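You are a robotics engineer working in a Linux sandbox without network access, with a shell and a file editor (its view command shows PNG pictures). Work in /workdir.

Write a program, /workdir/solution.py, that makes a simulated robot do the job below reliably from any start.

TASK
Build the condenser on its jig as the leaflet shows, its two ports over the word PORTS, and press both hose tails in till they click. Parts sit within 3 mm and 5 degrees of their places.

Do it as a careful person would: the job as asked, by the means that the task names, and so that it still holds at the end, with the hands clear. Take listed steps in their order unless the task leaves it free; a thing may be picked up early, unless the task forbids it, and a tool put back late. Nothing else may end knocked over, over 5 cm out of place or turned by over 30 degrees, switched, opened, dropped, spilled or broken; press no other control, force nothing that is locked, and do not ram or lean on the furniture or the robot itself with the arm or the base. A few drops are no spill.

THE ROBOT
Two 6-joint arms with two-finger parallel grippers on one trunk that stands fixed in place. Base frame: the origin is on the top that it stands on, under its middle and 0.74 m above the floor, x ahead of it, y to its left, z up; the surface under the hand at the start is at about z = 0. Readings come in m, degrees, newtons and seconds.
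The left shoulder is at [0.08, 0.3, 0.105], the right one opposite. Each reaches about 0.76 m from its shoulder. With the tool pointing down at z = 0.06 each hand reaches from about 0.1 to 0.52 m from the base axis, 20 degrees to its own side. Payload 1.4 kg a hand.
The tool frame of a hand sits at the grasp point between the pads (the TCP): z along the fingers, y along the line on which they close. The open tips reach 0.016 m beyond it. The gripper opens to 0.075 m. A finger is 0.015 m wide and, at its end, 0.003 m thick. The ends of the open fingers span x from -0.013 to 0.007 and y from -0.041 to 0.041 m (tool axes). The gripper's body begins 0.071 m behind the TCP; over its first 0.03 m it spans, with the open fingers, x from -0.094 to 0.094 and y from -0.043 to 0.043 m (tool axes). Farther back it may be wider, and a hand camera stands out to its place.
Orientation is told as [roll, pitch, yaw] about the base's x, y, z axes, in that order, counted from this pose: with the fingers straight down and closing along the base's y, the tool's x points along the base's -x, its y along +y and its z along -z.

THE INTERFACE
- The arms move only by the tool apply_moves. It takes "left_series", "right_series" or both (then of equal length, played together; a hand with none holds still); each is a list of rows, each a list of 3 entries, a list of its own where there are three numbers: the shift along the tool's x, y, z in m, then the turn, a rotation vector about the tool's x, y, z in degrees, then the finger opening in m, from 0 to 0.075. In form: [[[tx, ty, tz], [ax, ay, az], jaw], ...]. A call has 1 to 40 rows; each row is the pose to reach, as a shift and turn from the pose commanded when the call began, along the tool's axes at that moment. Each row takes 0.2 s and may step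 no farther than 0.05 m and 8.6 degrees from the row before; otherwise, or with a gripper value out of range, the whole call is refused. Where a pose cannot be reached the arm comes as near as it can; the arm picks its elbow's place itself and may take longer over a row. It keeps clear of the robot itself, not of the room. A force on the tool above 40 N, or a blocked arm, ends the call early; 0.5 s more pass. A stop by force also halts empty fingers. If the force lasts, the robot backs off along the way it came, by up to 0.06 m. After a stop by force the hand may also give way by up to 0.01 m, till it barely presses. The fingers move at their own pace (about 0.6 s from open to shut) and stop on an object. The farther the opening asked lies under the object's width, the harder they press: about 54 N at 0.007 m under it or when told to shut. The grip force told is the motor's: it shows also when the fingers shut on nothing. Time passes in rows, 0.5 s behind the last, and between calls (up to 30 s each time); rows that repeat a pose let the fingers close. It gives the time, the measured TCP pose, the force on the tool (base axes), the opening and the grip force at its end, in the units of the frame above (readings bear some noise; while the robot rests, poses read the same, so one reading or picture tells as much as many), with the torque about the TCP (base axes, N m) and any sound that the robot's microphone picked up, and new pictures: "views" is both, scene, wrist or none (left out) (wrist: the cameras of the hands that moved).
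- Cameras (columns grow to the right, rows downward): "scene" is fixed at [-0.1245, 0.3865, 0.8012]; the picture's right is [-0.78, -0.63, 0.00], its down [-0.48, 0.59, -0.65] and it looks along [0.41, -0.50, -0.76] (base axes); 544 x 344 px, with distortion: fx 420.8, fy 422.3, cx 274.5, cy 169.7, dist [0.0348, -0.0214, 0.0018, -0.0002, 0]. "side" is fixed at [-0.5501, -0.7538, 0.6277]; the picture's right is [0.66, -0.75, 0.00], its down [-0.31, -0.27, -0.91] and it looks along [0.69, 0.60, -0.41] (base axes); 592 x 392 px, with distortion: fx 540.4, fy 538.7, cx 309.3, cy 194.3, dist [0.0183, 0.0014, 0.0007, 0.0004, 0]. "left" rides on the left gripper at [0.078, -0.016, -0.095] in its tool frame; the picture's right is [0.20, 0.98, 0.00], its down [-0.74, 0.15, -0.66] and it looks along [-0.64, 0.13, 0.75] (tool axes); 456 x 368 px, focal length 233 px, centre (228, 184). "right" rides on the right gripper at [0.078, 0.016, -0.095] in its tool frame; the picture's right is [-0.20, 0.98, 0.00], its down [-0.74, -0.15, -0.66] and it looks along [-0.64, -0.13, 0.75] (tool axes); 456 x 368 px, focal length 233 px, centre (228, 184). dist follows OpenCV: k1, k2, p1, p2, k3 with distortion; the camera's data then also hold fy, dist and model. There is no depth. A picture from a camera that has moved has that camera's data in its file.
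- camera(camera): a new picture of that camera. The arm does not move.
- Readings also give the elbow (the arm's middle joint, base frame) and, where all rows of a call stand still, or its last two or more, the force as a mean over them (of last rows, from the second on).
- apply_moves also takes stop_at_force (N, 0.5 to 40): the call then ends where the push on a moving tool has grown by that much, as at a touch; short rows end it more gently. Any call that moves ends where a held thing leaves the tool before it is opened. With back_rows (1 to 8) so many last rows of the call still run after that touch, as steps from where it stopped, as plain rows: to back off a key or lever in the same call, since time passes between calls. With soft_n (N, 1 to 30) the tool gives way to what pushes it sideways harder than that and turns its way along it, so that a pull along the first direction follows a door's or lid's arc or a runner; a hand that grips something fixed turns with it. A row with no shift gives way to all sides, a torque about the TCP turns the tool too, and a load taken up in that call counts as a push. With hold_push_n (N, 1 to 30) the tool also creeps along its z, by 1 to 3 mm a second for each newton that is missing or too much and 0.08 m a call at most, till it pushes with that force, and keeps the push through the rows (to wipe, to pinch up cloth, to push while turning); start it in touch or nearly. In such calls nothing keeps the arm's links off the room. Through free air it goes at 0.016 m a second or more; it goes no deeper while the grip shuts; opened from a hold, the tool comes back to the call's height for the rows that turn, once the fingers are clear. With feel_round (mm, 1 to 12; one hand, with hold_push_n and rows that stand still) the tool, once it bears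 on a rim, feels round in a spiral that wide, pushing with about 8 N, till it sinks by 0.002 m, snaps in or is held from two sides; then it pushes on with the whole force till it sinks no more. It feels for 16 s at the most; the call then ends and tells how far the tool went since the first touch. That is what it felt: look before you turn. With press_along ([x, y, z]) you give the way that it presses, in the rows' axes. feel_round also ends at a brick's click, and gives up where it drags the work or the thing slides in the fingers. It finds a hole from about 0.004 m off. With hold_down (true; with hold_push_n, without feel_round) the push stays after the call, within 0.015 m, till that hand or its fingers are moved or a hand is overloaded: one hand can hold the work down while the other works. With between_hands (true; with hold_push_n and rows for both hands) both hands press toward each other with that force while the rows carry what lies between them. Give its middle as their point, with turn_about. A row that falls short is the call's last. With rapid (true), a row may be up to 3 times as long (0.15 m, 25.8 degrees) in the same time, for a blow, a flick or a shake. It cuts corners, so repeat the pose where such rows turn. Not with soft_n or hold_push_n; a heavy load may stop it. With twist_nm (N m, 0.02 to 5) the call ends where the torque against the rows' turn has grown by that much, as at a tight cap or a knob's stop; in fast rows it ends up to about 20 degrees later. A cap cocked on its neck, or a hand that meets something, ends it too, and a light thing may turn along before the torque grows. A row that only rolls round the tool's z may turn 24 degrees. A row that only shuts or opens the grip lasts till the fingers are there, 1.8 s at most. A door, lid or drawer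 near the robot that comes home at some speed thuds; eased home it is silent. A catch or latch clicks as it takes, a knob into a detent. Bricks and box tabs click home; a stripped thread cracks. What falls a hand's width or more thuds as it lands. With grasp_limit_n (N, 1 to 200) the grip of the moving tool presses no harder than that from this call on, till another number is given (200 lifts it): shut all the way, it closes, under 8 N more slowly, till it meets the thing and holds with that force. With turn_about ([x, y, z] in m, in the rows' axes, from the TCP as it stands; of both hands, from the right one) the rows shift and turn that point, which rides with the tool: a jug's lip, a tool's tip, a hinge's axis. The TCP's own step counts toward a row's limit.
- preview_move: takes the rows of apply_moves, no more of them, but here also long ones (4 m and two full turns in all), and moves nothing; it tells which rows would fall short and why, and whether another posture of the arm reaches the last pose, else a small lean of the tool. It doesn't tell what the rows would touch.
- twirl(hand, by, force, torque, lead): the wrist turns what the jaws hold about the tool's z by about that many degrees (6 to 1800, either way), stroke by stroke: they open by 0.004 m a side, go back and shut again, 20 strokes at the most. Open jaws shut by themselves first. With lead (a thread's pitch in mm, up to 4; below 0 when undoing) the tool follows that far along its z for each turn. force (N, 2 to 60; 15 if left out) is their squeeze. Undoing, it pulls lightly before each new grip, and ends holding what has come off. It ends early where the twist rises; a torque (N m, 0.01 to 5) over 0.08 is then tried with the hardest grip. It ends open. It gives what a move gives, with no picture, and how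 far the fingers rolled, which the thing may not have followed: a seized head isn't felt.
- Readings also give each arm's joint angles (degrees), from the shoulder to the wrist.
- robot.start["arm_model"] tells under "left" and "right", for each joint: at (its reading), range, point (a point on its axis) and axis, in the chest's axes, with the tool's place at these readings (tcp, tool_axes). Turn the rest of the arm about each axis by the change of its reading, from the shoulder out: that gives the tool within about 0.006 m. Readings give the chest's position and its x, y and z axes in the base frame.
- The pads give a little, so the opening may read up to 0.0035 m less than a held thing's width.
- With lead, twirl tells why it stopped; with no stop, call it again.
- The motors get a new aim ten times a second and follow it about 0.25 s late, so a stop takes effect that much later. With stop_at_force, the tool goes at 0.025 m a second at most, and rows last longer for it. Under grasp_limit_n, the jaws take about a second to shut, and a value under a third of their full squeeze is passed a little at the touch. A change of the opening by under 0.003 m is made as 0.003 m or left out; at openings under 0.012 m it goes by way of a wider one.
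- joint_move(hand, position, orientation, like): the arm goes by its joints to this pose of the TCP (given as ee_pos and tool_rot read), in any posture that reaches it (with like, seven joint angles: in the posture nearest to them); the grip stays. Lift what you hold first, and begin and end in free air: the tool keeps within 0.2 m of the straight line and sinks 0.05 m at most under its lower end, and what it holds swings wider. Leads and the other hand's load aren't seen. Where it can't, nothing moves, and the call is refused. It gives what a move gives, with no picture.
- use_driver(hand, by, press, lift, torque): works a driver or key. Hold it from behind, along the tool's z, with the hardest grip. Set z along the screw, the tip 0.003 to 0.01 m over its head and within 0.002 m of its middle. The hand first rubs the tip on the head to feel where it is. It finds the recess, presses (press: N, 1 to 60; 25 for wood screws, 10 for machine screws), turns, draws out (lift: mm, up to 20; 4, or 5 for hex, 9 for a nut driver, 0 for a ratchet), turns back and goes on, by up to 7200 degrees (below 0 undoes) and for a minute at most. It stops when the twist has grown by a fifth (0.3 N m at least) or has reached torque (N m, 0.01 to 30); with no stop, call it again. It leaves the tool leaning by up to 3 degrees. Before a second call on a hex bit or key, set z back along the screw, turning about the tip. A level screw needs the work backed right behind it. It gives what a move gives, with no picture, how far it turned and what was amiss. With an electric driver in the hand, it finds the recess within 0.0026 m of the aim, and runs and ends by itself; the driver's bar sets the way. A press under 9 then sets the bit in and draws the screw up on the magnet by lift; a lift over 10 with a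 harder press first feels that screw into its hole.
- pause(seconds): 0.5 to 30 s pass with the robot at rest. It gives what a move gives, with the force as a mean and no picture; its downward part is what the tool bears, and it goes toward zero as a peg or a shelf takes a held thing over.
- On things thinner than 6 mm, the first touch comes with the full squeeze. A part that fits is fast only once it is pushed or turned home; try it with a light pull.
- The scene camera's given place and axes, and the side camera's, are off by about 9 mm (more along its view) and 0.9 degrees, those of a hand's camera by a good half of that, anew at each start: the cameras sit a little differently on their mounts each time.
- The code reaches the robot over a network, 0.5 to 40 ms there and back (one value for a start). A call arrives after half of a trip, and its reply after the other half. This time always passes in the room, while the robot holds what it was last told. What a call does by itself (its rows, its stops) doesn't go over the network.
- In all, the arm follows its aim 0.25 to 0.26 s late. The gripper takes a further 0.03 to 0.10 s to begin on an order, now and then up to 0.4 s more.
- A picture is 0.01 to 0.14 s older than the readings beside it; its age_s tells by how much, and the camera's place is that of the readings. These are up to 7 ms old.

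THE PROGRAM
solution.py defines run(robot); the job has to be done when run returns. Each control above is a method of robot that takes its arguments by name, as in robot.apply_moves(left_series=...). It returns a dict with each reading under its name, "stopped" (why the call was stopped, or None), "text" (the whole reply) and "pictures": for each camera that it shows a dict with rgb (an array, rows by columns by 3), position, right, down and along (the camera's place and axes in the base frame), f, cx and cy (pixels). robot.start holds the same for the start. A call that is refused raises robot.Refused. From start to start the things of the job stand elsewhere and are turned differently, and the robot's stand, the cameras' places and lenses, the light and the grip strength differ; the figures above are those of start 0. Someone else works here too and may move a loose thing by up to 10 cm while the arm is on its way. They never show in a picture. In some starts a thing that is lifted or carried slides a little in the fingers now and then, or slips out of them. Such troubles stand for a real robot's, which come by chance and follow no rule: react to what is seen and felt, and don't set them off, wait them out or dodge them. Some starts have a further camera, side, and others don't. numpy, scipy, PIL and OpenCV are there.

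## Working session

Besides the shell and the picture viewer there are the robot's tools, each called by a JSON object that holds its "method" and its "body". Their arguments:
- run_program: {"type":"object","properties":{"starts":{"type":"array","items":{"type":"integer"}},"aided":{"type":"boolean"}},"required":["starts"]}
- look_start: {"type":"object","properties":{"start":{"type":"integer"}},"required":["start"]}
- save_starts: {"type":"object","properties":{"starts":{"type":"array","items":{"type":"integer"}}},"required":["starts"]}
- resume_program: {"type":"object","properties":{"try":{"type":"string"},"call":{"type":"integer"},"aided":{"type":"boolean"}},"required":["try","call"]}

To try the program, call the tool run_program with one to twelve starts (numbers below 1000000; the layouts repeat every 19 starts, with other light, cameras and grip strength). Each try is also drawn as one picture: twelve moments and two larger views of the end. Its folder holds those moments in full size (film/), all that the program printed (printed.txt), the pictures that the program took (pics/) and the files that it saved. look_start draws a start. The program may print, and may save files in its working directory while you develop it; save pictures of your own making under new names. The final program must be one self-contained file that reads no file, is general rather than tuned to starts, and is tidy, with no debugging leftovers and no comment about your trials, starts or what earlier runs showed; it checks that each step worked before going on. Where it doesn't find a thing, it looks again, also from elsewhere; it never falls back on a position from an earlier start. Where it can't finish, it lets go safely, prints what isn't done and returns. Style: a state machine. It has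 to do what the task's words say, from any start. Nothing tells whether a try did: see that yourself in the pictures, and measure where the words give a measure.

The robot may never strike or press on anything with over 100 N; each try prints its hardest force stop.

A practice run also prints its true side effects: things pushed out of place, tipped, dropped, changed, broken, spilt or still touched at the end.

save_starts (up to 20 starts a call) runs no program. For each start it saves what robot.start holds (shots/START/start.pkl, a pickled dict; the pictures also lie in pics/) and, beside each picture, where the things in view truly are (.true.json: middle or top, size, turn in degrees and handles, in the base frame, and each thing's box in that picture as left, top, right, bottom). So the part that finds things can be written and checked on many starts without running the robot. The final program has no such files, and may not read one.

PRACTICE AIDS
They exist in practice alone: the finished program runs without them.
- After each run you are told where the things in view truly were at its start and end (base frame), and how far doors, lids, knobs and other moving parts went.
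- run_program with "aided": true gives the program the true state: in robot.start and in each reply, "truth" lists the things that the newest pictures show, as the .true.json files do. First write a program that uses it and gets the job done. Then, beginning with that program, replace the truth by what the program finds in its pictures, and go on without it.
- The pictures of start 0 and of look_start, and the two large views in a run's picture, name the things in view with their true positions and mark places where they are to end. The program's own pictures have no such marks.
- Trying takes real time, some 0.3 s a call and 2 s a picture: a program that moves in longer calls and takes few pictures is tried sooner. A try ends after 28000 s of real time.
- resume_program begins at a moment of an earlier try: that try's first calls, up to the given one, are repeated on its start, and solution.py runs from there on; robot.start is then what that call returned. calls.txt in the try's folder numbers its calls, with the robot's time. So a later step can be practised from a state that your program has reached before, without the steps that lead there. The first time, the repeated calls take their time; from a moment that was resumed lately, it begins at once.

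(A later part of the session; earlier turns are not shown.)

```bash
cd /workdir && cat src/p5_view.py src/p6_fit.py
```

```text
# ---------------------------------------------------------------- pictures

class View:
    """A hand camera's picture, with how both arms stood when it was taken."""

    def __init__(self, arm, picture):
        self.arm, self.rgb = arm, np.asarray(picture["rgb"])
        self.focal, self.centre = picture["f"], np.array([picture["cx"], picture["cy"]]) - 0.5
        self.q, self.play, self.width = arm.q.copy(), arm.play, arm.width
        self.told_mount = inverse(arm.chain.tool(arm.q)) @ told_pose(picture)
        self.stray = arm.play * np.eye(6)[0]      # of the joints from their calibration
        self.mate = arm.other.q.copy(), arm.other.width
        self.locate()

    def locate(self):
        self.joints = self.arm.bent(self.q) + self.stray
        self.tool = self.arm.base @ self.arm.chain.tool(self.joints)
        self.eye = self.tool @ self.arm.mount

    def twists(self):
        """How the camera shifts and turns with each joint: 6 by 6."""
        points, axes = self.arm.chain.hinges(self.joints)
        points, axes = carry(self.arm.base, points), axes @ self.arm.base[:3, :3].T
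        return np.c_[np.cross(axes, self.eye[:3, 3] - points), axes].T

    def project(self, points):
        """Pixels and depths of points."""
        local = (points - self.eye[:3, 3]) @ self.eye[:3, :3]
        depth = local[..., 2]
        return self.centre + self.focal * local[..., :2] / np.maximum(depth, 1e-3)[..., None], depth

    def rays(self, pixels):
        flat = (pixels - self.centre) / self.focal
        return unit(np.concatenate([flat, np.ones_like(flat[..., :1])], -1)) @ self.eye[:3, :3].T

    def paint(self, mask, corners):
        """Marks the convex hull of points in a mask."""
        pixels, depth = self.project(corners)
        if np.sum(depth > 0.01) > 2:
            pixels = np.clip(pixels[depth > 0.01], -4000, 4000).round().astype(np.int32)
            cv2.fillConvexPoly(mask, cv2.convexHull(pixels), 1)

    def robot(self):
        """Both hands, and spheres that cover the other arm and its camera."""
        mate, (q, width) = self.arm.other, self.mate
        tool = mate.base @ mate.chain.tool(mate.bent(q))
        centres, radii = mate.balls(q)
        stalk = np.linspace(centres[-1], carry(tool, mate.mount[:3, 3]), 12)
        return ([Body("hand", self.arm.shape(self.width)[0], self.tool), Body("hand", mate.shape(width)[0], tool)],
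                np.r_[centres, stalk], np.r_[radii, [0.009] * 11, 0.02])

    def robot_hit(self, rays):
        """How far along each ray the robot is met."""
        hands, centres, radii = self.robot()
        eye = self.eye[:3, 3]
        along = rays @ (centres - eye).T
        chord = along ** 2 - np.sum((centres - eye) ** 2, 1) + radii ** 2
        reach = np.where((chord > 0) & (along > 0), along - np.sqrt(np.abs(chord)), np.inf)
        return np.min([reach.min(1)] + [hand.hit(eye, rays) for hand in hands], axis=0)

    @cached_property
    def hidden(self):
        """Where the robot itself is in the picture."""
        hands, centres, radii = self.robot()
        mask = np.zeros(self.rgb.shape[:2], np.uint8)
        for hand in hands:
            for solid in hand.solids:
                self.paint(mask, carry(hand.frame, solid.corners))
        for centre, radius in zip(centres, radii):
            self.paint(mask, centre + radius * BALL)
        return cv2.dilate(mask, np.ones((5, 5), np.uint8))

    def covered(self, bodies):
        """Where the robot or one of these bodies is in the picture."""
        mask = np.zeros_like(self.hidden)
        for body in bodies:
            for solid in body.solids:
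                self.paint(mask, carry(body.frame, solid.skin))
        return self.hidden | cv2.dilate(mask, np.ones((5, 5), np.uint8))

    def within(self, pixels, depth, border=2):
        corner = np.array(self.rgb.shape[1::-1]) - 1 - border
        return (depth > 0.03) & np.all((pixels >= border) & (pixels <= corner), axis=-1)

    @cached_property
    def colours(self):
        """Two channels: how much brighter (a logarithm) and how much warmer than the table."""
        rgb = cv2.GaussianBlur(self.rgb.astype(np.float32), (0, 0), 0.6)
        total = rgb.sum(2) + 45
        channels = np.dstack([np.log(total), (rgb[..., 0] - rgb[..., 2]) / total])
        pixels, depth = self.project(TABLE)
        column, row = pixels[self.within(pixels, depth)].round().astype(int).T
        table = channels[row, column][self.hidden[row, column] == 0]
        return channels - np.float32(np.percentile(table, 35, axis=0) if len(table) > 20 else (6, 0.03))

    @cached_property
    def slopes(self):
        """Slopes of both channels to the right, then downward."""
        scaled = self.colours * np.array([1, 3], np.float32)
        return np.dstack([cv2.Scharr(scaled, cv2.CV_32F, *way, scale=1 / 32) for way in ((1, 0), (0, 1))])

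    @cached_property
    def features(self):
        """Pixels and descriptors of the spots that stand out."""
        grey = cv2.cvtColor(self.rgb, cv2.COLOR_RGB2GRAY)
        free = 1 - cv2.dilate(self.hidden, np.ones((11, 11), np.uint8))
        sift = cv2.SIFT_create(900, 4, contrastThreshold=0.016, enable_precise_upscale=True)
        keys, marks = sift.detectAndCompute(grey, free)
        if len(keys) < 2:
            return np.zeros((0, 2)), np.zeros((0, 128), np.float32)
        return np.array([key.pt for key in keys]), np.sqrt(marks / marks.sum(1, keepdims=True))


TABLE = np.array(list(itertools.product(np.arange(0.04, 0.5, 0.02), np.arange(-0.55, 0.55, 0.02), [0])))
BALL = unit(np.array([p for p in itertools.product((-1, 0, 1), repeat=3) if any(p)], float))


# ------------------------------------------------------------- calibration

JOINT_SCATTER = np.array([0.1, 0.07, 0.07, 0.07, 0.07, 0.07]) * DEG
STRAY = 1.6 * JOINT_SCATTER


def matches(a, b, tolerance):
    """Pairs of features that look alike and whose rays meet within so many pixels."""
    (here, marks), (there, others) = a.features, b.features
    if min(len(here), len(there)) < 10:
        return np.zeros((0, 2), int)
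    rays, other_rays = a.rays(here), b.rays(there)
    base = unit(b.eye[:3, 3] - a.eye[:3, 3])
    skew = np.abs(unit(np.cross(base, rays)) @ other_rays.T) * a.focal
    meet = (skew < tolerance) & ((rays @ base)[:, None] > other_rays @ base - tolerance / a.focal)
    unlike = np.where(meet, 2 - 2 * marks @ others.T, 0.55)
    best, second = np.partition(unlike, 1, axis=1)[:, :2].T
    mate = unlike.argmin(1)
    good = np.flatnonzero((best < 0.6 * second) & (best < 0.25) & (unlike.argmin(0)[mate] == np.arange(len(here))))
    pairs = np.c_[good, mate[good]]
    if tolerance > 10:
        flat = [(view.features[0][index] - view.centre) / view.focal for view, index in zip((a, b), pairs.T)]
        agree = cv2.findEssentialMat(*flat, np.eye(3), cv2.USAC_MAGSAC, 0.999, 1 / a.focal)[1] if len(pairs) >= 10 else None
        pairs = pairs[:0] if agree is None or agree.sum() < 10 else pairs[agree.ravel() > 0]
    return pairs if len(pairs) >= 5 else pairs[:0]


def tracks(views, tolerance):
    """Spots of the room that several views show: view, spot and pixel of each sighting."""
    pixels = [view.features[0] for view in views]
    first = np.cumsum([0] + [len(found) for found in pixels])
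    links = [matches(views[a], views[b], tolerance) + first[[a, b]]
             for a, b in itertools.combinations(range(len(views)), 2)]
    links = np.concatenate(links)
    graph = sparse.coo_matrix((np.ones(len(links)), links.T), shape=(first[-1],) * 2)
    spot = connected_components(graph, directed=False)[1]
    seen_in = np.repeat(np.arange(len(views)), np.diff(first))
    sightings = np.bincount(spot)
    witnesses = np.bincount(np.unique(spot * len(views) + seen_in) // len(views))
    keep = ((witnesses >= 3) & (witnesses >= 0.8 * sightings))[spot]
    return seen_in[keep], np.unique(spot[keep], return_inverse=True)[1], np.concatenate(pixels)[keep]


def summed(index, values):
    total = np.zeros((index.max() + 1,) + values.shape[1:])
    np.add.at(total, index, values)
    return total


def adjust(rig):
    """Bundle adjustment of a rig's views on the room's texture.

    Returns how firmly that holds the rig's unknowns."""
    focal, centre, count = rig.views[0].focal, rig.views[0].centre, len(rig.views)
    moved = np.zeros(rig.twists().shape[2])
    for step, tolerance in enumerate([30, 20, 12, 8, 5, 3, 2, 1.5, 1, 1, 2, 1.5, 1] + [0.7] * 6):
        if step in (0, 10):
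            seen_in, spot, pixels = tracks(rig.views, 3 if step else 60)
            if len(spot) < 100:
                raise Trouble("the pictures have too little in common")
        eyes = np.array([view.eye for view in rig.views])[seen_in]
        if step <= 10:
            rays = unit(np.einsum("nij,nj->ni", eyes[:, :3, :3], np.c_[(pixels - centre) / focal, 0 * spot + 1]))
            across = np.eye(3) - rays[:, :, None] * rays[:, None]
            spots = np.linalg.solve(summed(spot, across) + 1e-9 * np.eye(3),
                                    summed(spot, across @ eyes[:, :3, 3:]))[..., 0]
        sight = spots[spot] - eyes[:, :3, 3]
        local = np.einsum("nji,nj->ni", eyes[:, :3, :3], sight)
        depth = np.maximum(local[:, 2:], 0.05)
        miss = centre + focal * local[:, :2] / depth - pixels
        weight = (local[:, 2] > 0.05) / (tolerance ** 2 + np.sum(miss ** 2, 1))
        by_local = focal / depth[..., None] * np.concatenate(
            [np.broadcast_to(np.eye(2), (len(spot), 2, 2)), -(local[:, :2] / depth)[..., None]], 2)
        by_spot = by_local @ np.swapaxes(eyes[:, :3, :3], 1, 2)
        slopes = np.concatenate([-by_spot, np.cross(by_spot, sight[:, None]), by_spot, miss[..., None]], 2)
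        normal = np.swapaxes(slopes, 1, 2) @ slopes * weight[:, None, None]

        # The spots are eliminated, which leaves equations for the cameras alone.
        cameras, ties = np.zeros((count, 6, 10)), np.zeros((len(spots), count, 6, 3))
        np.add.at(cameras, seen_in, normal[:, :6])
        np.add.at(ties, (spot, seen_in), normal[:, :6, 6:9])
        ties, own = ties.reshape(len(spots), -1, 3), summed(spot, normal[:, 6:9])
        loose = np.linalg.inv(own[:, :, 6:9] + 10 * np.eye(3))
        stiffness = block_diag(*cameras[:, :, :6]) - np.tensordot(ties @ loose, ties, ([0, 2], [0, 2]))
        pull = cameras[:, :, 9].ravel() - np.einsum("pij,pj->i", ties @ loose, own[:, :, 9])
        twists = rig.twists().reshape(6 * count, -1)
        stiffness = twists.T @ stiffness @ twists + np.eye(len(moved))
        change = -np.linalg.solve(stiffness, twists.T @ pull + moved)
        spots -= (loose @ (own[:, :, 9] + (twists @ change) @ ties)[..., None])[..., 0]
        rig.move(change)
        moved += change
    return stiffness


class Calibration:
    """Each arm's foot, joint zeros, camera mount and sag, with each view's stray."""

    def __init__(self, arms, views):
        self.arms, self.views = arms, views
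        for arm in arms:
            told = np.array([view.told_mount for view in views if view.arm is arm])
            arm.told_mount = pose(np.median(told[:, :3, 3], axis=0), squared(told[:, :3, :3].mean(0)))
        own = np.r_[[7 * MM] * 3, [0.7 * DEG] * 3, [1.8 * DEG] * 6, [5 * MM] * 3, [0.5 * DEG] * 3,
                    0.25 * JOINT_GIVE + 1e-6]
        spread = np.r_[np.tile(own, len(arms)), np.tile(JOINT_SCATTER, len(views))]
        self.values, self.root = np.zeros(len(spread)), np.diag(spread)      # root of their covariance
        self.plays = np.array([view.play * np.eye(6)[0] for view in views])
        self.move(0 * self.values)
        self.root = self.root @ np.linalg.cholesky(np.linalg.inv(adjust(self)))

    def move(self, step):
        self.values += self.root @ step
        shared, strays = np.split(self.values, [24 * len(self.arms)])
        for arm, (base, zero, mount, give) in zip(self.arms, shared.reshape(-1, 4, 6)):
            foot = pose(arm.chain.points[0])
            arm.base, arm.mount = nudged(foot, base) @ inverse(foot), nudged(arm.told_mount, mount)
            arm.zero, arm.give = zero.copy(), JOINT_GIVE + give
        for view, stray in zip(self.views, self.plays + strays.reshape(-1, 6)):
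            view.stray = stray
            view.locate()

    def twists(self):
        """How each camera shifts and turns with a step."""
        twists = np.zeros((len(self.views), 6, len(self.values)))
        for k, view in enumerate(self.views):
            arm, joints = view.arm, view.twists()
            own, stray = 24 * self.arms.index(arm), 24 * len(self.arms) + 6 * k
            twists[k, :, own:own + 24] = np.c_[about(np.eye(6), view.eye[:3, 3] - arm.chain.points[0]), joints,
                                               freedom(1, 1, view.tool[:3, :3]), joints * arm.chain.weight(view.q)]
            twists[k, :, stray:stray + 6] = joints
        return twists @ self.root


class Strays:
    """Lets the joints of each view stand a little off their calibration."""

    def __init__(self, views, size=1.0):
        self.views, self.spread = views, size * STRAY

    def move(self, step):
        for view, stray in zip(self.views, step.reshape(-1, 6)):
            view.stray = view.stray + self.spread * stray
            view.locate()

    def twists(self):
        return block_diag(*(view.twists() * self.spread for view in self.views)).reshape(len(self.views), 6, -1)


class Steady:
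    """Views that stay as they are."""

    def __init__(self, views):
        self.views = views

    def move(self, step):
        pass

    def twists(self):
        return np.zeros((len(self.views), 6, 0))



# --------------------------------------------------------- fitting outlines

def sampled(image, pixels):
    return cv2.remap(image, pixels.astype(np.float32), None, cv2.INTER_LINEAR, borderMode=cv2.BORDER_REPLICATE)


def visible_outline(view, body, scene):
    """Points of a body's outline that a view can show, their pixels and normals,
    and on which side of each the colour should be warmer."""
    eye = view.eye[:3, 3]
    points, tangents = body.outline(eye, 2.5 * np.linalg.norm(body.place - eye) / view.focal)
    pixels, depth = view.project(points)
    along = view.project(points + 0.1 * MM * tangents)[0] - pixels
    keep = view.within(pixels, depth, 3) & (np.linalg.norm(along, axis=1) > 0.03 * MM * view.focal / np.abs(depth))
    points, pixels, normals = points[keep], pixels[keep], unit(along[keep]) @ [[0, 1], [-1, 0]]
    if len(points) == 0:
        return points, pixels, normals, np.zeros(0)
    rays = view.rays(pixels + np.array([0, -1.5, 1.5])[:, None, None] * normals).reshape(-1, 3)
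    others = [other for other in scene if other is not body]
    hits = np.array([thing.hit(eye, rays) for thing in [body] + others] + [view.robot_hit(rays)])
    hits = hits.reshape(len(hits), 3, -1)
    distance = np.linalg.norm(points - eye, axis=1)
    keep = (hits[0, 0] > distance - 1.2 * MM) & (hits[1:, 0].min(0) > distance - 0.5 * MM)
    keep &= hits[1:, 1:].min((0, 1)) > np.minimum(hits[0, 1:].min(0), distance) - 4 * MM
    keep &= points[:, 2] > -1 * MM
    warm = np.array([thing.kind in COLOURED for thing in [body] + others] + [False])
    warm = (warm[hits.argmin(0)] & np.isfinite(hits.min(0))).astype(float)
    return points[keep], pixels[keep], normals[keep], (warm[2] - warm[1])[keep]


def edges_near(view, pixels, normals, warmer, reach):
    """The clearest edges along each normal: how far off (pixels), and how clear (0 to 1)."""
    steps = np.arange(-reach - 1, reach + 1.1, 0.5)
    slopes = sampled(view.slopes, pixels[:, None] + steps[:, None] * normals[:, None])
    across = slopes[..., :2] * normals[:, None, :1] + slopes[..., 2:] * normals[:, None, 1:]
    power = np.sum(across ** 2, -1)
    size = np.sqrt(power)
    clear = power / (power + 0.035 ** 2) * (power / (np.sum(slopes ** 2, -1) + 1e-9)) ** 2
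    agrees = np.clip(0.55 + across[..., 1] * warmer[:, None] / 0.08, 0.25, 1)
    clear *= np.where(warmer[:, None] != 0, agrees, 0.7)
    before, here, after = size[:, :-2], size[:, 1:-1], size[:, 2:]
    clear = clear[:, 1:-1] * ((here >= before) & (here > after))
    offsets = steps[1:-1] + 0.25 * np.clip((after - before) / np.maximum(2 * here - before - after, 1e-9), -1, 1)
    best = np.argsort(-clear, axis=1)[:, :5]
    return np.take_along_axis(offsets, best, 1), np.take_along_axis(clear, best, 1)


class Fit:
    """Moves loose bodies, and the views of a rig a little, till the outlines lie on edges.

    loose maps bodies to their freedom; marks are bodies that are known and steady
    the views; scene is all that may hide something; a body in riders moves with
    the hand of the view that it maps to."""

    def __init__(self, rig, loose, marks=(), scene=(), riders=None):
        self.rig, self.views, self.loose, self.riders = rig, rig.views, loose, riders or {}
        self.bodies = list(loose) + list(marks)
        self.scene = self.bodies + [body for body in scene if body not in self.bodies]
        self.first = 6 * len(loose)      # of the rig's unknowns
        self.moved = np.zeros(self.first + rig.twists().shape[2])

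    def sight(self, reach):
        """Finds the edges near all outlines, and how each unknown moves the outlines."""
        found, cameras = [], self.rig.twists()
        for v, view in enumerate(self.views):
            for b, body in enumerate(self.bodies):
                points, pixels, normals, warmer = visible_outline(view, body, self.scene)
                if len(points) < 4:
                    continue
                sight = points - view.eye[:3, 3]
                depth = sight @ view.eye[:3, 2]
                slant = np.sum(normals * (pixels - view.centre), 1) / view.focal
                push = np.c_[normals, -slant] @ view.eye[:3, :3].T * (view.focal / depth)[:, None]
                by_twist = np.c_[push, np.cross(points - body.place, push)]
                twists = np.zeros((6, len(self.moved)))
                twists[:, self.first:] -= about(cameras[v], body.place - view.eye[:3, 3])
                if body in self.loose:
                    twists[:, 6 * b:6 * b + 6] = self.loose[body]
                if body in self.riders:
                    rider = self.riders[body]
                    twists[:, self.first:] += about(cameras[self.views.index(rider)], body.place - rider.eye[:3, 3])
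                found.append((by_twist @ twists, *edges_near(view, pixels, normals, warmer, reach),
                              np.tile([b, v], (len(points), 1))))
        found.append((np.zeros((0, len(self.moved))), np.zeros((0, 5)), np.zeros((0, 5)), np.zeros((0, 2), int)))
        self.slope, self.offsets, self.clear, self.source = map(np.concatenate, zip(*found))
        self.step = np.zeros(len(self.moved))

    def likeness(self, shifts, blur):
        misses = self.offsets - shifts[..., None]
        return misses, self.clear * np.exp(-0.5 * (misses / blur) ** 2)

    def search(self, unknowns, reach, blur=1.2):
        """Tries many values of some unknowns and keeps the best."""
        rows = np.flatnonzero(np.abs(self.slope[:, unknowns]).max(1, initial=0) > 0.2)
        rows = rows[::len(rows) // 500 + 1]
        if len(rows) == 0:
            return
        grid = np.arange(-reach - 2, reach + 2.1, 0.5)
        table = (self.clear[rows, None] * np.exp(-0.5 * ((self.offsets[rows, None] - grid[:, None]) / blur) ** 2)).max(2)
        table[:, [0, -1]] = 0
        chance = np.random.default_rng(0)
        best = self.step[None, unknowns]
        base = self.slope[rows] @ self.step - self.slope[rows][:, unknowns] @ best[0]
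        for spread in (1.2, 0.4, 0.2, 0.1):
            tries = np.r_[best, best[chance.integers(len(best), size=1200)]
                          + spread * chance.normal(size=(1200, best.shape[1]))]
            index = np.clip((base + tries @ self.slope[rows][:, unknowns].T - grid[0]) * 2 + 0.5, 0, len(grid) - 1)
            score = table[np.arange(len(rows)), index.astype(int)].sum(1)
            score -= 0.004 * len(rows) * np.sum((self.moved[unknowns] + tries) ** 2, 1)
            best = tries[np.argsort(-score)[:20]]
        self.step[unknowns] = best[0]

    def refine(self, blurs):
        for blur in blurs:
            misses, like = self.likeness(self.slope @ self.step, blur)
            share = like / (like.sum(1, keepdims=True) + 0.15)
            weight = 0.3 / max(blur, 0.5) ** 2
            stiffness = weight * (self.slope.T * share.sum(1)) @ self.slope + np.eye(len(self.step))
            self.step += np.linalg.solve(stiffness, weight * (share * misses).sum(1) @ self.slope - self.moved - self.step)
        self.doubt = np.linalg.inv(stiffness)
        self.hits = self.likeness(self.slope @ self.step, 0.7)[1].max(1)
        for (body, twists), step in zip(self.loose.items(), self.step.reshape(-1, 6)):
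            body.frame = nudged(body.frame, twists @ step)
        grips = {body: inverse(view.tool) @ body.frame for body, view in self.riders.items()}
        self.rig.move(self.step[self.first:])
        for body, grip in grips.items():
            body.frame = self.riders[body].tool @ grip
        self.moved += self.step

    def run(self, reach=10):
        self.sight(reach)
        for b in range(len(self.loose)):
            self.search(np.arange(6 * b, 6 * b + 6), reach)
        self.refine([1.5, 1.2, 1, 1, 0.8, 0.8])
        self.sight(3)
        self.refine([1, 0.8, 0.7, 0.6, 0.5, 0.5, 0.5])
        return self

    def support(self, body, view=None):
        """The share of a body's outline that lies on edges, and the number of its points."""
        rows = self.source[:, 0] == self.bodies.index(body)
        if view is not None:
            rows &= self.source[:, 1] == self.views.index(view)
        return self.hits[rows].sum() / max(rows.sum(), 1), rows.sum()

    def score(self, body):
        """A body's support, which counts for less where little of it is seen."""
        share, count = self.support(body)
        return share * count / (count + 30)


def steady(views, marks, scene):
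    """Corrects each view by the known bodies that it shows."""
    for view in views:
        fit = Fit(Strays([view], 1.5), {}, marks, scene)
        fit.sight(8)
        fit.search(np.arange(6), 8)
        fit.refine([1.5, 1, 0.8])


def in_fingers(tool, body, shift, tilt):
    """The freedom of a held body: it may slide and swing between the pads, and turn about its axis."""
    across, axis = tool[:3, 1], body.frame[:3, 2]
    turns = np.c_[across, axis, np.cross(across, axis)] * [tilt, tilt, tilt / 4]
    return about(block_diag(tool[:3, :3] * [shift, 0.7 * MM, shift], turns), body.place - tool[:3, 3])


def find_in_fingers(view, load, scene):
    """Looks for a hand's load in that hand's picture, also where it may have slid or swung to.

    Returns how well it fits there, and the load in the tool frame."""
    tool = view.tool
    down = unit(tool[2, 1] * tool[:3, 1] - EZ)

    def tried(slide=0, swing=0, turned=0):
        frame = tool @ spin(swing * DEG, EY) @ load.frame @ spin(turned * DEG)
        held = load.at(shifted(frame, slide * MM * down))
        fit = Fit(Steady([view]), {held: in_fingers(tool, held, 3 * MM, 2 * DEG)}, scene=scene).run(14)
        return fit.score(held) - 0.04 * any((slide, swing, turned)), held.at(inverse(tool) @ held.frame)

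    found = [tried(slide) for slide in range(-7, 36, 7)]
    found += [tried(turned=angle) for angle in SPINS.get(load.kind, ()) if angle]
    if best_of(found)[0] < 0.3:
        found += [tried(slide, swing) for slide in range(0, 31, 10) for swing in range(-84, 85, 7) if swing]
    return best_of(found)


def best_of(entries):
    return max(entries, key=lambda entry: entry[0])
```

```bash
cd /workdir && cat src/p7_find.py; cat t44.py t45.py devkit.py dev_run.py build.py
```

```text
# ---------------------------------------------------------- finding things

CELL = 4 * MM
LEVELS = mm(9, 24, 44, 60, 90, 120)
ALL_LEVELS = np.arange(CELL / 2, 0.2, CELL)
KIT = {"leaflet": 1, "board": 1, "jacket": 1, "cone": 1, "collar": 2, "tail": 2, "jig": 1, "tube": 4}
RESTS = {"tail": LYING}
TURNS = {"collar": [0, 30, 60], "tail": [0, 180]}      # that the colour alone cannot tell apart
FOUND, SURE = 0.22, 0.33      # scores of a fit


class Map:
    """How warm the views agree that the room over the table is, and how bright the table.

    What the known bodies cover in a view does not count."""

    def __init__(self, views, levels=LEVELS, known=()):
        self.xs, self.ys = np.arange(-0.04, 0.72, CELL), np.arange(-0.64, 0.56, CELL)
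        self.levels, self.warm = levels, []
        masks = [view.covered(known) for view in views]
        for level in levels:
            points = np.dstack(np.meshgrid(self.xs, self.ys, level, indexing="ij"))
            colours, shown = [], []
            for view, mask in zip(views, masks):
                pixels, depth = view.project(points)
                colours.append(sampled(view.colours, pixels))
                shown.append(view.within(pixels, depth) & (sampled(mask, pixels) == 0))
            colours, shown = np.array(colours), np.array(shown)
            warm = np.clip((colours[..., 1] - 0.03) / 0.07, 0, 1)
            self.warm.append(((warm * shown).sum(0) / (shown.sum(0) + 0.3)) ** 2)
            if level == levels[0]:
                self.light = [(np.clip(colours[..., 0], -0.4, 0.6) * shown).sum(0) / (shown.sum(0) + 0.3)]

    def peaks(self, layers, stencil, size, yaws):
        """Frames where a stencil (+1, 0 or -1 for points in its frame) matches, best first."""
        span = np.arange(-round(size / CELL), round(size / CELL) + 1) * CELL
        points = np.stack(np.meshgrid(span, span, self.levels[:len(layers)], indexing="ij"), -1)
        scores = []
        for yaw in yaws:
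            signs = stencil(carry(spin(-yaw), points))
            weights = (signs > 0) / np.sum(signs > 0) - (signs < 0) / np.sum(signs < 0)
            scores.append(sum(cv2.filter2D(layer, -1, weights[..., k]) for k, layer in enumerate(layers)))
        best, yaw = np.max(scores, axis=0), np.argmax(scores, axis=0)
        cells = np.argwhere((best == ndimage.maximum_filter(best, 7)) & (best > 0.15))
        return [(best[i, j], pose((self.xs[i], self.ys[j], 0)) @ spin(yaws[yaw[i, j]]))
                for i, j in sorted(cells, key=lambda cell: -best[tuple(cell)])]

    def guesses(self, kind, rest=np.eye(4)):
        """Likely places of a kind of thing that rests in a certain way."""
        body = part(kind, rest)
        size = np.linalg.norm(body.skin()[:, :2], axis=1).max() + 20 * MM

        def solid(points):
            gap = body.gap(points)
            return (gap < -1 * MM) * 1.0 - ((gap > 6 * MM) & (gap < 20 * MM))

        def label(points):
            gap = Body("label", [LABEL]).gap(points * (1, 1, 0) + LABEL.ball[0][2] * EZ)
            return (gap < 0) * 1.0 - ((gap > 3 * MM) & (np.abs(points[..., :2]).max(-1) < 0.06))

        def foot(points):
            gap = body.gap(points)
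            return ((gap < -2 * MM) * 1.0 - ((gap > 4 * MM) & (gap < 20 * MM))) * (points[..., 0] < -0.07)

        if kind == "jig":
            return self.peaks(self.light, label, size, np.arange(0, 360, 10) * DEG)
        if kind == "leaflet":
            return self.peaks(self.light, foot, size, np.arange(-30, 31, 3) * DEG)
        round_ = kind in ("tube", "collar", "cone") and abs(rest[2, 2]) > 0.9
        return self.peaks(self.warm, solid, size, np.arange(0, 1 if round_ else 360, 10) * DEG)

    def fillings(self, kind):
        """Poses, turned any way, in which a part best fills the largest warm heaps."""
        body, warm, chance = part(kind), np.dstack(self.warm), np.random.default_rng(0)
        corner = np.array([self.xs[0], self.ys[0], self.levels[0]])
        centre, radius = ball_round(body.skin())
        points = chance.uniform(-1, 1, (30000, 3)) * (radius + 10 * MM)
        gap = body.gap(centre + points)
        inside, around = points[np.abs(gap + 3 * MM) < 2 * MM][:150], points[np.abs(gap - 7 * MM) < 3 * MM][:150]

        def warmth(frames, points):
            cells = (carry(frames, points) - corner) / CELL
            return ndimage.map_coordinates(warm, np.moveaxis(cells, -1, 0), order=0).mean(-1)

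        heaps = ndimage.gaussian_filter(warm, 2) - ndimage.gaussian_filter(warm, 8)
        cells = np.argwhere((heaps == ndimage.maximum_filter(heaps, 13)) & (heaps > 0.1))
        found = []
        for cell in sorted(cells, key=lambda cell: -heaps[tuple(cell)])[:12]:
            best = pose(corner + CELL * cell)[None]
            for spread in (1, 0.4, 0.25, 0.15, 0.1, 0.06, 0.04, 0.02):
                steps = spread * chance.normal(size=(1500, 6)) * np.repeat([radius / 2, 2], 3)
                tries = np.r_[best, nudged(best[chance.integers(len(best), size=len(steps))], steps)]
                scores = warmth(tries, inside) - warmth(tries, around)
                best = tries[np.argsort(-scores)[:30]]
            found.append((scores.max(), best[0] @ pose(-centre)))
        return [frame for score, frame in sorted(found, key=lambda entry: -entry[0])[:3] if score > 0.15]


def overlap(a, b):
    def within(body, other):
        centres = carry(body.frame, np.array([solid.ball[0] for solid in body.solids]))
        return other.gap(np.r_[body.skin(), centres]).min() < -4 * MM
    return within(a, b) or within(b, a)


def pinpoint(body, views, scene):
    """Slides a body about till it fits the views; tells how well it does."""
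    size = ball_round(body.skin())[1]
    shift = max(6 * MM, size / 20)
    for _ in range(1 + (size > 0.2) * 2):
        fit = Fit(Steady(views), {body: freedom([shift, shift, 2 * MM], [0, 0, min(8 * DEG, 0.01 / size)])},
                  scene=scene).run(12)
    return fit.score(body)


def find_standing(kind, count, chart, views, scene):
    """Where things of a kind may stand in the usual way: each place with how well it fits."""
    found, rest = [], RESTS.get(kind, np.eye(4))
    guesses = [(score, frame) for score, frame in chart.guesses(kind, rest)
               if not any(overlap(part(kind, frame @ rest), other) for other in scene)]
    for score, frame in guesses[:count + 2]:
        if score > 0.5 * guesses[min(count, len(guesses)) - 1][0]:
            for angle in TURNS.get(kind, [0]):
                body = part(kind, frame @ spin(angle * DEG) @ rest)
                found.append((pinpoint(body, views, scene), body))
                body.frame[2, 3] = rest[2, 3]
    note("standing", kind, sorted([round(score, 2) for score, _ in found])[::-1])
    return found


def find_fallen(kind, chart, views, scene):
    """Where a part may lie or lean in any way: each place with how well it fits."""
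    found, middle = [], pose(MODELS[kind][0].ball[0] * EZ)
    turns = {"collar": spin(np.array(SPINS["collar"]) * DEG), "jacket": spin(np.arange(-24, 25, 12) * DEG),
             "tail": [end @ spin(roll * DEG) for end in (np.eye(4), pose(mm(0, 0, 10)) @ spin(np.pi, EX))
                      for roll in (0, 30)]}
    for frame in chart.fillings(kind):
        for turned in turns.get(kind, [np.eye(4)]):
            body = part(kind, frame @ middle @ turned @ inverse(middle))
            for shift, tilt, reach in ((3 * MM, 5 * DEG, 12), (2 * MM, 3 * DEG, 6)):
                loose = about(freedom(shift, tilt), body.place - (body.frame @ middle)[:3, 3])
                fit = Fit(Steady(views), {body: loose}, scene=scene).run(reach)
            rest_on_table(body)
            found.append((fit.score(body), body))
    note("fallen", kind, [(round(score, 2), body.place / MM, body.frame[:3, 2]) for score, body in found if score > 0.15])
    return found


def find_in_seat(seat, like, highest, views, scene):
    """A seat's part, turned like a frame, at the height at which it fits best; and how well it does."""
    found = []
    for height in np.arange(0, highest + 6 * MM, 6 * MM):
        body = part(seat.kind, seat.nearest(like, height))
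        fit = Fit(Steady(views), {body: freedom(2 * MM, 1 * DEG)}, scene=scene).run(10)
        found.append((fit.score(body) - 0.04 * (height > 0), body))
    note("  in seat", [(round(score, 2), round(seat.height(body.frame) / MM)) for score, body in found[:8]])
    return best_of(found)


class Inventory:
    """The things of the kit that some views show, beside those that are known.

    What does not stand in the usual way is looked for in any pose, and in the seat that is next."""

    def __init__(self, views, known, fixtures, seat):
        self.known, self.found = known, []
        chart, doubtful = Map(views), []
        for kind in KIT:
            if self.lacks(kind):
                places = find_standing(kind, self.lacks(kind), chart, views, fixtures + self.things)
                self.accept(places, SURE if kind in SLOPES else FOUND)
                doubtful += places
            if kind == "board" and not self.lacks(kind):
                self.add_pegs(self.found[-1], views)
        missing = [kind for kind in SLOPES if self.lacks(kind)]
        if missing:
            chart = Map(views, ALL_LEVELS, [thing for thing in self.things if thing.kind != "jig"])
            for kind in missing:
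                doubtful += find_fallen(kind, chart, views, fixtures + self.things)
            if seat and seat.kind in missing:
                score, body = find_in_seat(seat, seat.frame, seat.entry, views, self.things)
                doubtful.append((score + 0.03, body))
            self.accept(doubtful, FOUND)

    @property
    def things(self):
        return self.known + self.found

    def lacks(self, kind):
        return KIT[kind] - sum(thing.kind == kind for thing in self.things)

    def accept(self, places, least):
        for score, body in sorted(places, key=lambda entry: -entry[0]):
            if score > least and self.lacks(body.kind) and not any(overlap(body, other) for other in self.found):
                self.found.append(body)

    def add_pegs(self, board, views):
        """Adds a board's pegs, and the tubes that stand on them."""
        frames = [board.frame @ pose((x, 0, 16 * MM)) for x in PEGS]
        tubes = [part("tube", frame) for frame in frames]
        places = [(pinpoint(tube.at(tube.frame), views, self.things + [other for other in tubes if other is not tube]), tube)
                  for tube in tubes]
        note("pegs", [round(score, 2) for score, _ in places])
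        self.accept(places, FOUND + 0.05)
        self.found += [part("peg", frame) for frame in frames]
# all 19 layouts: ways for each seat in order, offline
import os; os.environ['OMP_NUM_THREADS']=os.environ['OPENBLAS_NUM_THREADS']='1'
from devkit import *
def layout(s):
    job=load(f'lays/{s}.pkl'); job.setbacks=Counter(); job.way=None
    for a in job.arms: a.q=PARK.copy(); a.command=PARK.copy(); a.width=0; a.load=None; a.shapes={}; a.jaw=0.0
    return job
def seat_it(job,seat,body):
    body.frame=seat.frame.copy(); seat.body=body
if __name__=='__main__':
  for s in map(int,sys.argv[1:]):
    job=layout(s); out=[]; t=time.time()
    for seat in job.seats:
        try: job.choose()
        except Trouble as e: out.append(f'[{e}]'); 
        else:
            w=job.way; out.append(f"{seat.kind[:2]}:{w.arm.side[0]}{w.grasp.name}{w.cost:.1f}{'' if w.direct else '*'}".replace(' ',''))
        L=job.loose(seat.kind)
        if L: seat_it(job,seat,job.way.body if job.way.body in L else L[0])
        else: seat.body=part(seat.kind,seat.frame); job.room.things.append(seat.body)
        job.setbacks.clear()
    print(s,' '.join(out),int(time.time()-t),flush=True)
from t44 import *
for s in (0,1,7,14,15):
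    job=layout(s); room=job.room
    for b in job.loose('tail'):
        r=np.hypot(*(b.place[:2]-(0.06,-0.3)))
        if r>0.16 and s!=1: continue
        print(s,b.place/MM,b.frame[:3,2],'r',round(r/MM))
        names=['table','elbowtable','outreach','self','wristball','footR','footL','walls','pole0','pole1']+[t.kind for t in room.things]
        for arm in job.arms:
          for skew in (0,-15,15,-30,30):
            best=[]
            G=GRASPS['tail']+[shallow(22,7,t,6.5) for t in (-135,120,135,-112,-98)]
            for g in G:
                c0=pose(carry(b.frame,np.array([0,0,g.tools[0][2,3]])))
                tools=c0@spin(skew*DEG)@inverse(c0)@b.frame@g.tools
                low=carry(tools,arm.shape(g.opening)[1])[...,2].min(1)
                q=arm.solve(backed(tools)); sl=arm.chain.slack(q).min(1)
                for k in np.flatnonzero((sl>2*DEG)&(low>0.0)):
                    c=room.clearances(arm,q[k],g.opening,ignore=[b]).min(0); c[0]+=0.002; best.append((c.min(),g.name,k,c.argmin(),low[k],sl[k]))
            best.sort(key=lambda e:-e[0])
            if best: print('   ',arm.side,skew,[(round(c/MM,1),n,int(k),names[i],round(l/MM,1),round(x/DEG)) for c,n,k,i,l,x in best[:3]])
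"""dev only: pickling of job state, drawing"""
import sys,pickle,time,types,io
sys.path.insert(0,'/workdir')
from core import *
import core
np.set_printoptions(precision=2,suppress=True,linewidth=200)
class Rob:
    def __init__(s,robot): s._r=robot; s.start=robot.start; s.Refused=robot.Refused; s.n=0; s.log=[]
    def __getattr__(s,name):
        f=getattr(s._r,name)
        def call(**kw):
            o=f(**kw); s.n+=1
            s.log.append((name,kw,{k:v for k,v in o.items() if k!='pictures'})); return o
        return call
class _P(pickle.Pickler):
    def persistent_id(s,o): return 'robot' if isinstance(o,Rob) or type(o).__name__=='NoRob' else None
class NoRob: pass
def save(obj,f):
    with open(f,'wb') as h: _P(h).dump(obj)
def load(f,robot=None):
    class U(pickle.Unpickler):
        def persistent_load(s,p): return robot or NoRob()
    return U(open(f,'rb')).load()
def _vstate(s): return {k:v for k,v in s.__dict__.items() if k not in ('hidden','colours','warmth','slopes','maps','features')}
core.View.__getstate__=_vstate
def _astate(s): return {**s.__dict__,'shapes':{},'reply':{k:v for k,v in s.reply.items() if k!='pictures'}}
core.Arm.__getstate__=_astate
import json,glob
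def truth_things(st):
    th={}
    for f in glob.glob(f'/workdir/shots/{st%19}/pics/*.true.json'):
        for t in json.load(open(f))['things']: th[(t['name'],tuple(t['centre']))]=t
    return list(th.values())
def truth_bodies(st):
    out=[]
    for t in truth_things(st):
        c=np.array(t['centre']); y=t['yaw']*DEG; n=t['name']; f=pose([c[0],c[1],0])@spin(y)
        if n=='vapour tube': out.append(part('tube',shifted(f,0.016*EZ)))
        if n=='drilled collar': out.append(part('collar',f))
        if n=='copper cone': out.append(part('cone',f))
        if n=='peg board': out.append(part('board',f))
        if n=='leaflet': out.append(part('leaflet',f@spin(90*DEG)))
        if n=='water jacket': out.append(part('jacket',f@spin(-90*DEG)@pose([-0.01,0,0])))
        if n=='brass hose tail': out.append(part('tail',f@LYING))
    return out
def draw(v,bodies,scale=3,box=None):
    im=cv2.resize(v.rgb[...,::-1],None,fx=scale,fy=scale,interpolation=cv2.INTER_CUBIC)
    for b in bodies:
        e=carry(inverse(b.frame),v.eye[:3,3])
        L=[l for s in b.solids for l in s.outline(e,1.5*MM)]
        if not L: continue
        P=carry(b.frame,np.concatenate([l[0] for l in L])); d=P-v.eye[:3,3]; r=np.linalg.norm(d,axis=1)
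        px,z=v.project(P[b.hit(v.eye[:3,3],d/r[:,None])>r-0.0015])
        for p in px[z>0.02]: cv2.circle(im,tuple(((p+0.5)*scale-0.5).round().astype(int)),1 if scale>2 else 0,(0,255,0),-1)
    return im
def crop(v,b,bodies,size=400,pad=1.15):
    c,r=ball_round(b.skin()); px,z=v.project(c); h=max(int(r/z*v.focal*pad),8); s=size/(2*h)
    M=np.array([[s,0,size/2-s*px[0]],[0,s,size/2-s*px[1]]])
    im=cv2.warpAffine(v.rgb[...,::-1],M,(size,size),flags=cv2.INTER_CUBIC)
    for b in bodies:
        e=carry(inverse(b.frame),v.eye[:3,3])
        L=[l for so in b.solids for l in so.outline(e,1.5*MM)]
        P=carry(b.frame,np.concatenate([l[0] for l in L])); d=P-v.eye[:3,3]; r=np.linalg.norm(d,axis=1)
        p,z=v.project(P[b.hit(v.eye[:3,3],d/r[:,None])>r-0.0015])
        for u in (p@M[:,:2].T+M[:,2])[z>0.02].round().astype(int):
            if 0<=u[0]<size and 0<=u[1]<size: im[u[1],u[0]]=(0,255,0)
    return im
import os,traceback
from mont import mont
def fmt(w):
    if isinstance(w,np.ndarray): return '['+' '.join(fmt(x) for x in w)+']'
    if isinstance(w,(list,tuple)): return '('+' '.join(fmt(x) for x in w)+')'
    if isinstance(w,(float,np.floating)): return ('%.4f'%w if 0<abs(w)<0.005 and False else '%.2f'%w).rstrip('0').rstrip('.') if abs(w)>=0.005 else '0'
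    return str(w)
def drive(robot,resume=None,until=None,pics=True,patch=None,maxsteps=400):
    """runs the state machine, logging to log.txt, pickling at each state"""
    robot=Rob(robot); log=open('log.txt','w',buffering=1); os.makedirs('st',exist_ok=True); os.makedirs('fit',exist_ok=True)
    core.note=lambda *w: print(*[fmt(x) for x in w],file=log)
    orun=core.Fit.run; cnt=[0]
    def frun(s,*a,**k):
        if pics and len(s.views)<=3: save((s,a),'fit/%04d_%03d.pkl'%(robot.n,cnt[0]+1))
        r=orun(s,*a,**k)
        if pics and len(s.views)<=3:
            cnt[0]+=1; cv2.imwrite('fit/%04d_%03d.jpg'%(robot.n,cnt[0]),np.hstack([draw(v,s.bodies,2) for v in s.views]),[1,90])
        return r
    core.Fit.run=frun
    odrive=core.Arm.drive
    def adrive(s,*a,**k):
        r=odrive(s,*a,**k)
        if not r: core.note('!! drive',robot.n,s.reply['stopped'],s.reply['text'][:250].replace('\n',' '))
        return r
    core.Arm.drive=adrive
    if resume:
        job,name,n=load('/workdir/runs/'+resume,robot); robot.n=n
        for a in job.arms: a.clicked=False; a.note(robot.start)
        job.__dict__={'setbacks':Counter(),'surveys':1,**job.__dict__}
        if job.way: job.way.__dict__={'tries':0,**job.way.__dict__}
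        for b in job.room.things: b.solids=MODELS[b.kind]
        if job.seats:
            new=seats_on(job.jig)
            for o,w in zip(job.seats,new):
                w.body=o.body; w.clicked=getattr(o,'clicked',False)
                if job.way and job.way.seat is o: job.way.seat=w
            job.seats=new
        state=getattr(job,name)
    else: job=Job(robot); state=job.wake
    if patch: state=patch(job) or state
    t=time.time()
    for _ in range(maxsteps):
        if not state or (until and until(job,state.__name__)): break
        core.note('>',state.__name__,robot.n,int(time.time()-t))
        save((job,state.__name__,robot.n),'st/%04d_%s.pkl'%(robot.n,state.__name__))
        try: state=job.step(state) if hasattr(job,'step') else state()
        except Exception: core.note(traceback.format_exc()[-900:]); break
    if state: save((job,state.__name__,robot.n),'st/%04d_end.pkl'%robot.n)
    pickle.dump(robot.log,open('calls.pkl','wb'))
    print('calls',robot.n,'seated',len(job.seated),'wall',int(time.time()-t))
    return job,robot

def inject(job,seats,seed=0,tilt=50):
    """dev: lets the part for these seat numbers fall once, during the first sweep of its carry"""
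    todo=set(seats); rng=np.random.default_rng(seed); osweep=core.Arm.sweep
    def sweep(s,goal):
        k=job.seats.index(job.way.seat) if job.way else None
        if s.load is None or k not in todo: return osweep(s,goal)
        todo.discard(k)
        for _ in range(300):
            t=nudged(s.tool,np.r_[rng.normal(size=2)*0.03,rng.uniform(0.01,0.06),unit(rng.normal(size=3)*[1,1,0.5])*tilt*DEG*rng.uniform(0.6,1.2)])
            q=s.solve(t)
            if s.chain.slack(q)>3*DEG and job.room.clearances(s,q[None],s.width,s.load,mate=s.other.q).min()>0.02: break
        else: q=s.q
        core.Arm.sweep=osweep
        try: job.room.go(s,q)
        except Trouble: pass
        core.Arm.sweep=sweep
        core.note('!! injected drop',s.load.kind,(s.tool@s.load.frame)[:3,3]/MM,(s.tool@s.load.frame)[:3,2])
        load,s.load=s.load,None; s.grip(0.075); s.grip(0); s.load=load; s.drive([s.command])
    core.Arm.sweep=sweep
import sys
# usage: dev_run.py RESUME|- UNTIL-expression [patch body]
r=None if sys.argv[1]=='-' else sys.argv[1]
patch=sys.argv[3] if len(sys.argv)>3 else 'pass'
open('/workdir/solution.py','w').write(f'''import os; os.environ['OMP_NUM_THREADS']=os.environ['OPENBLAS_NUM_THREADS']='1'
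import sys; sys.path.insert(0,'/workdir')
from devkit import *
def patch(job):
    {patch}
def run(robot):
    drive(robot,resume={r!r},until=lambda job,name: {sys.argv[2]},patch=patch)
''')
import glob,sys
src=''.join(open(f).read() for f in sorted(glob.glob('/workdir/src/p*.py')))
open('/workdir/core.py','w').write(src.rstrip()+'\n')
```

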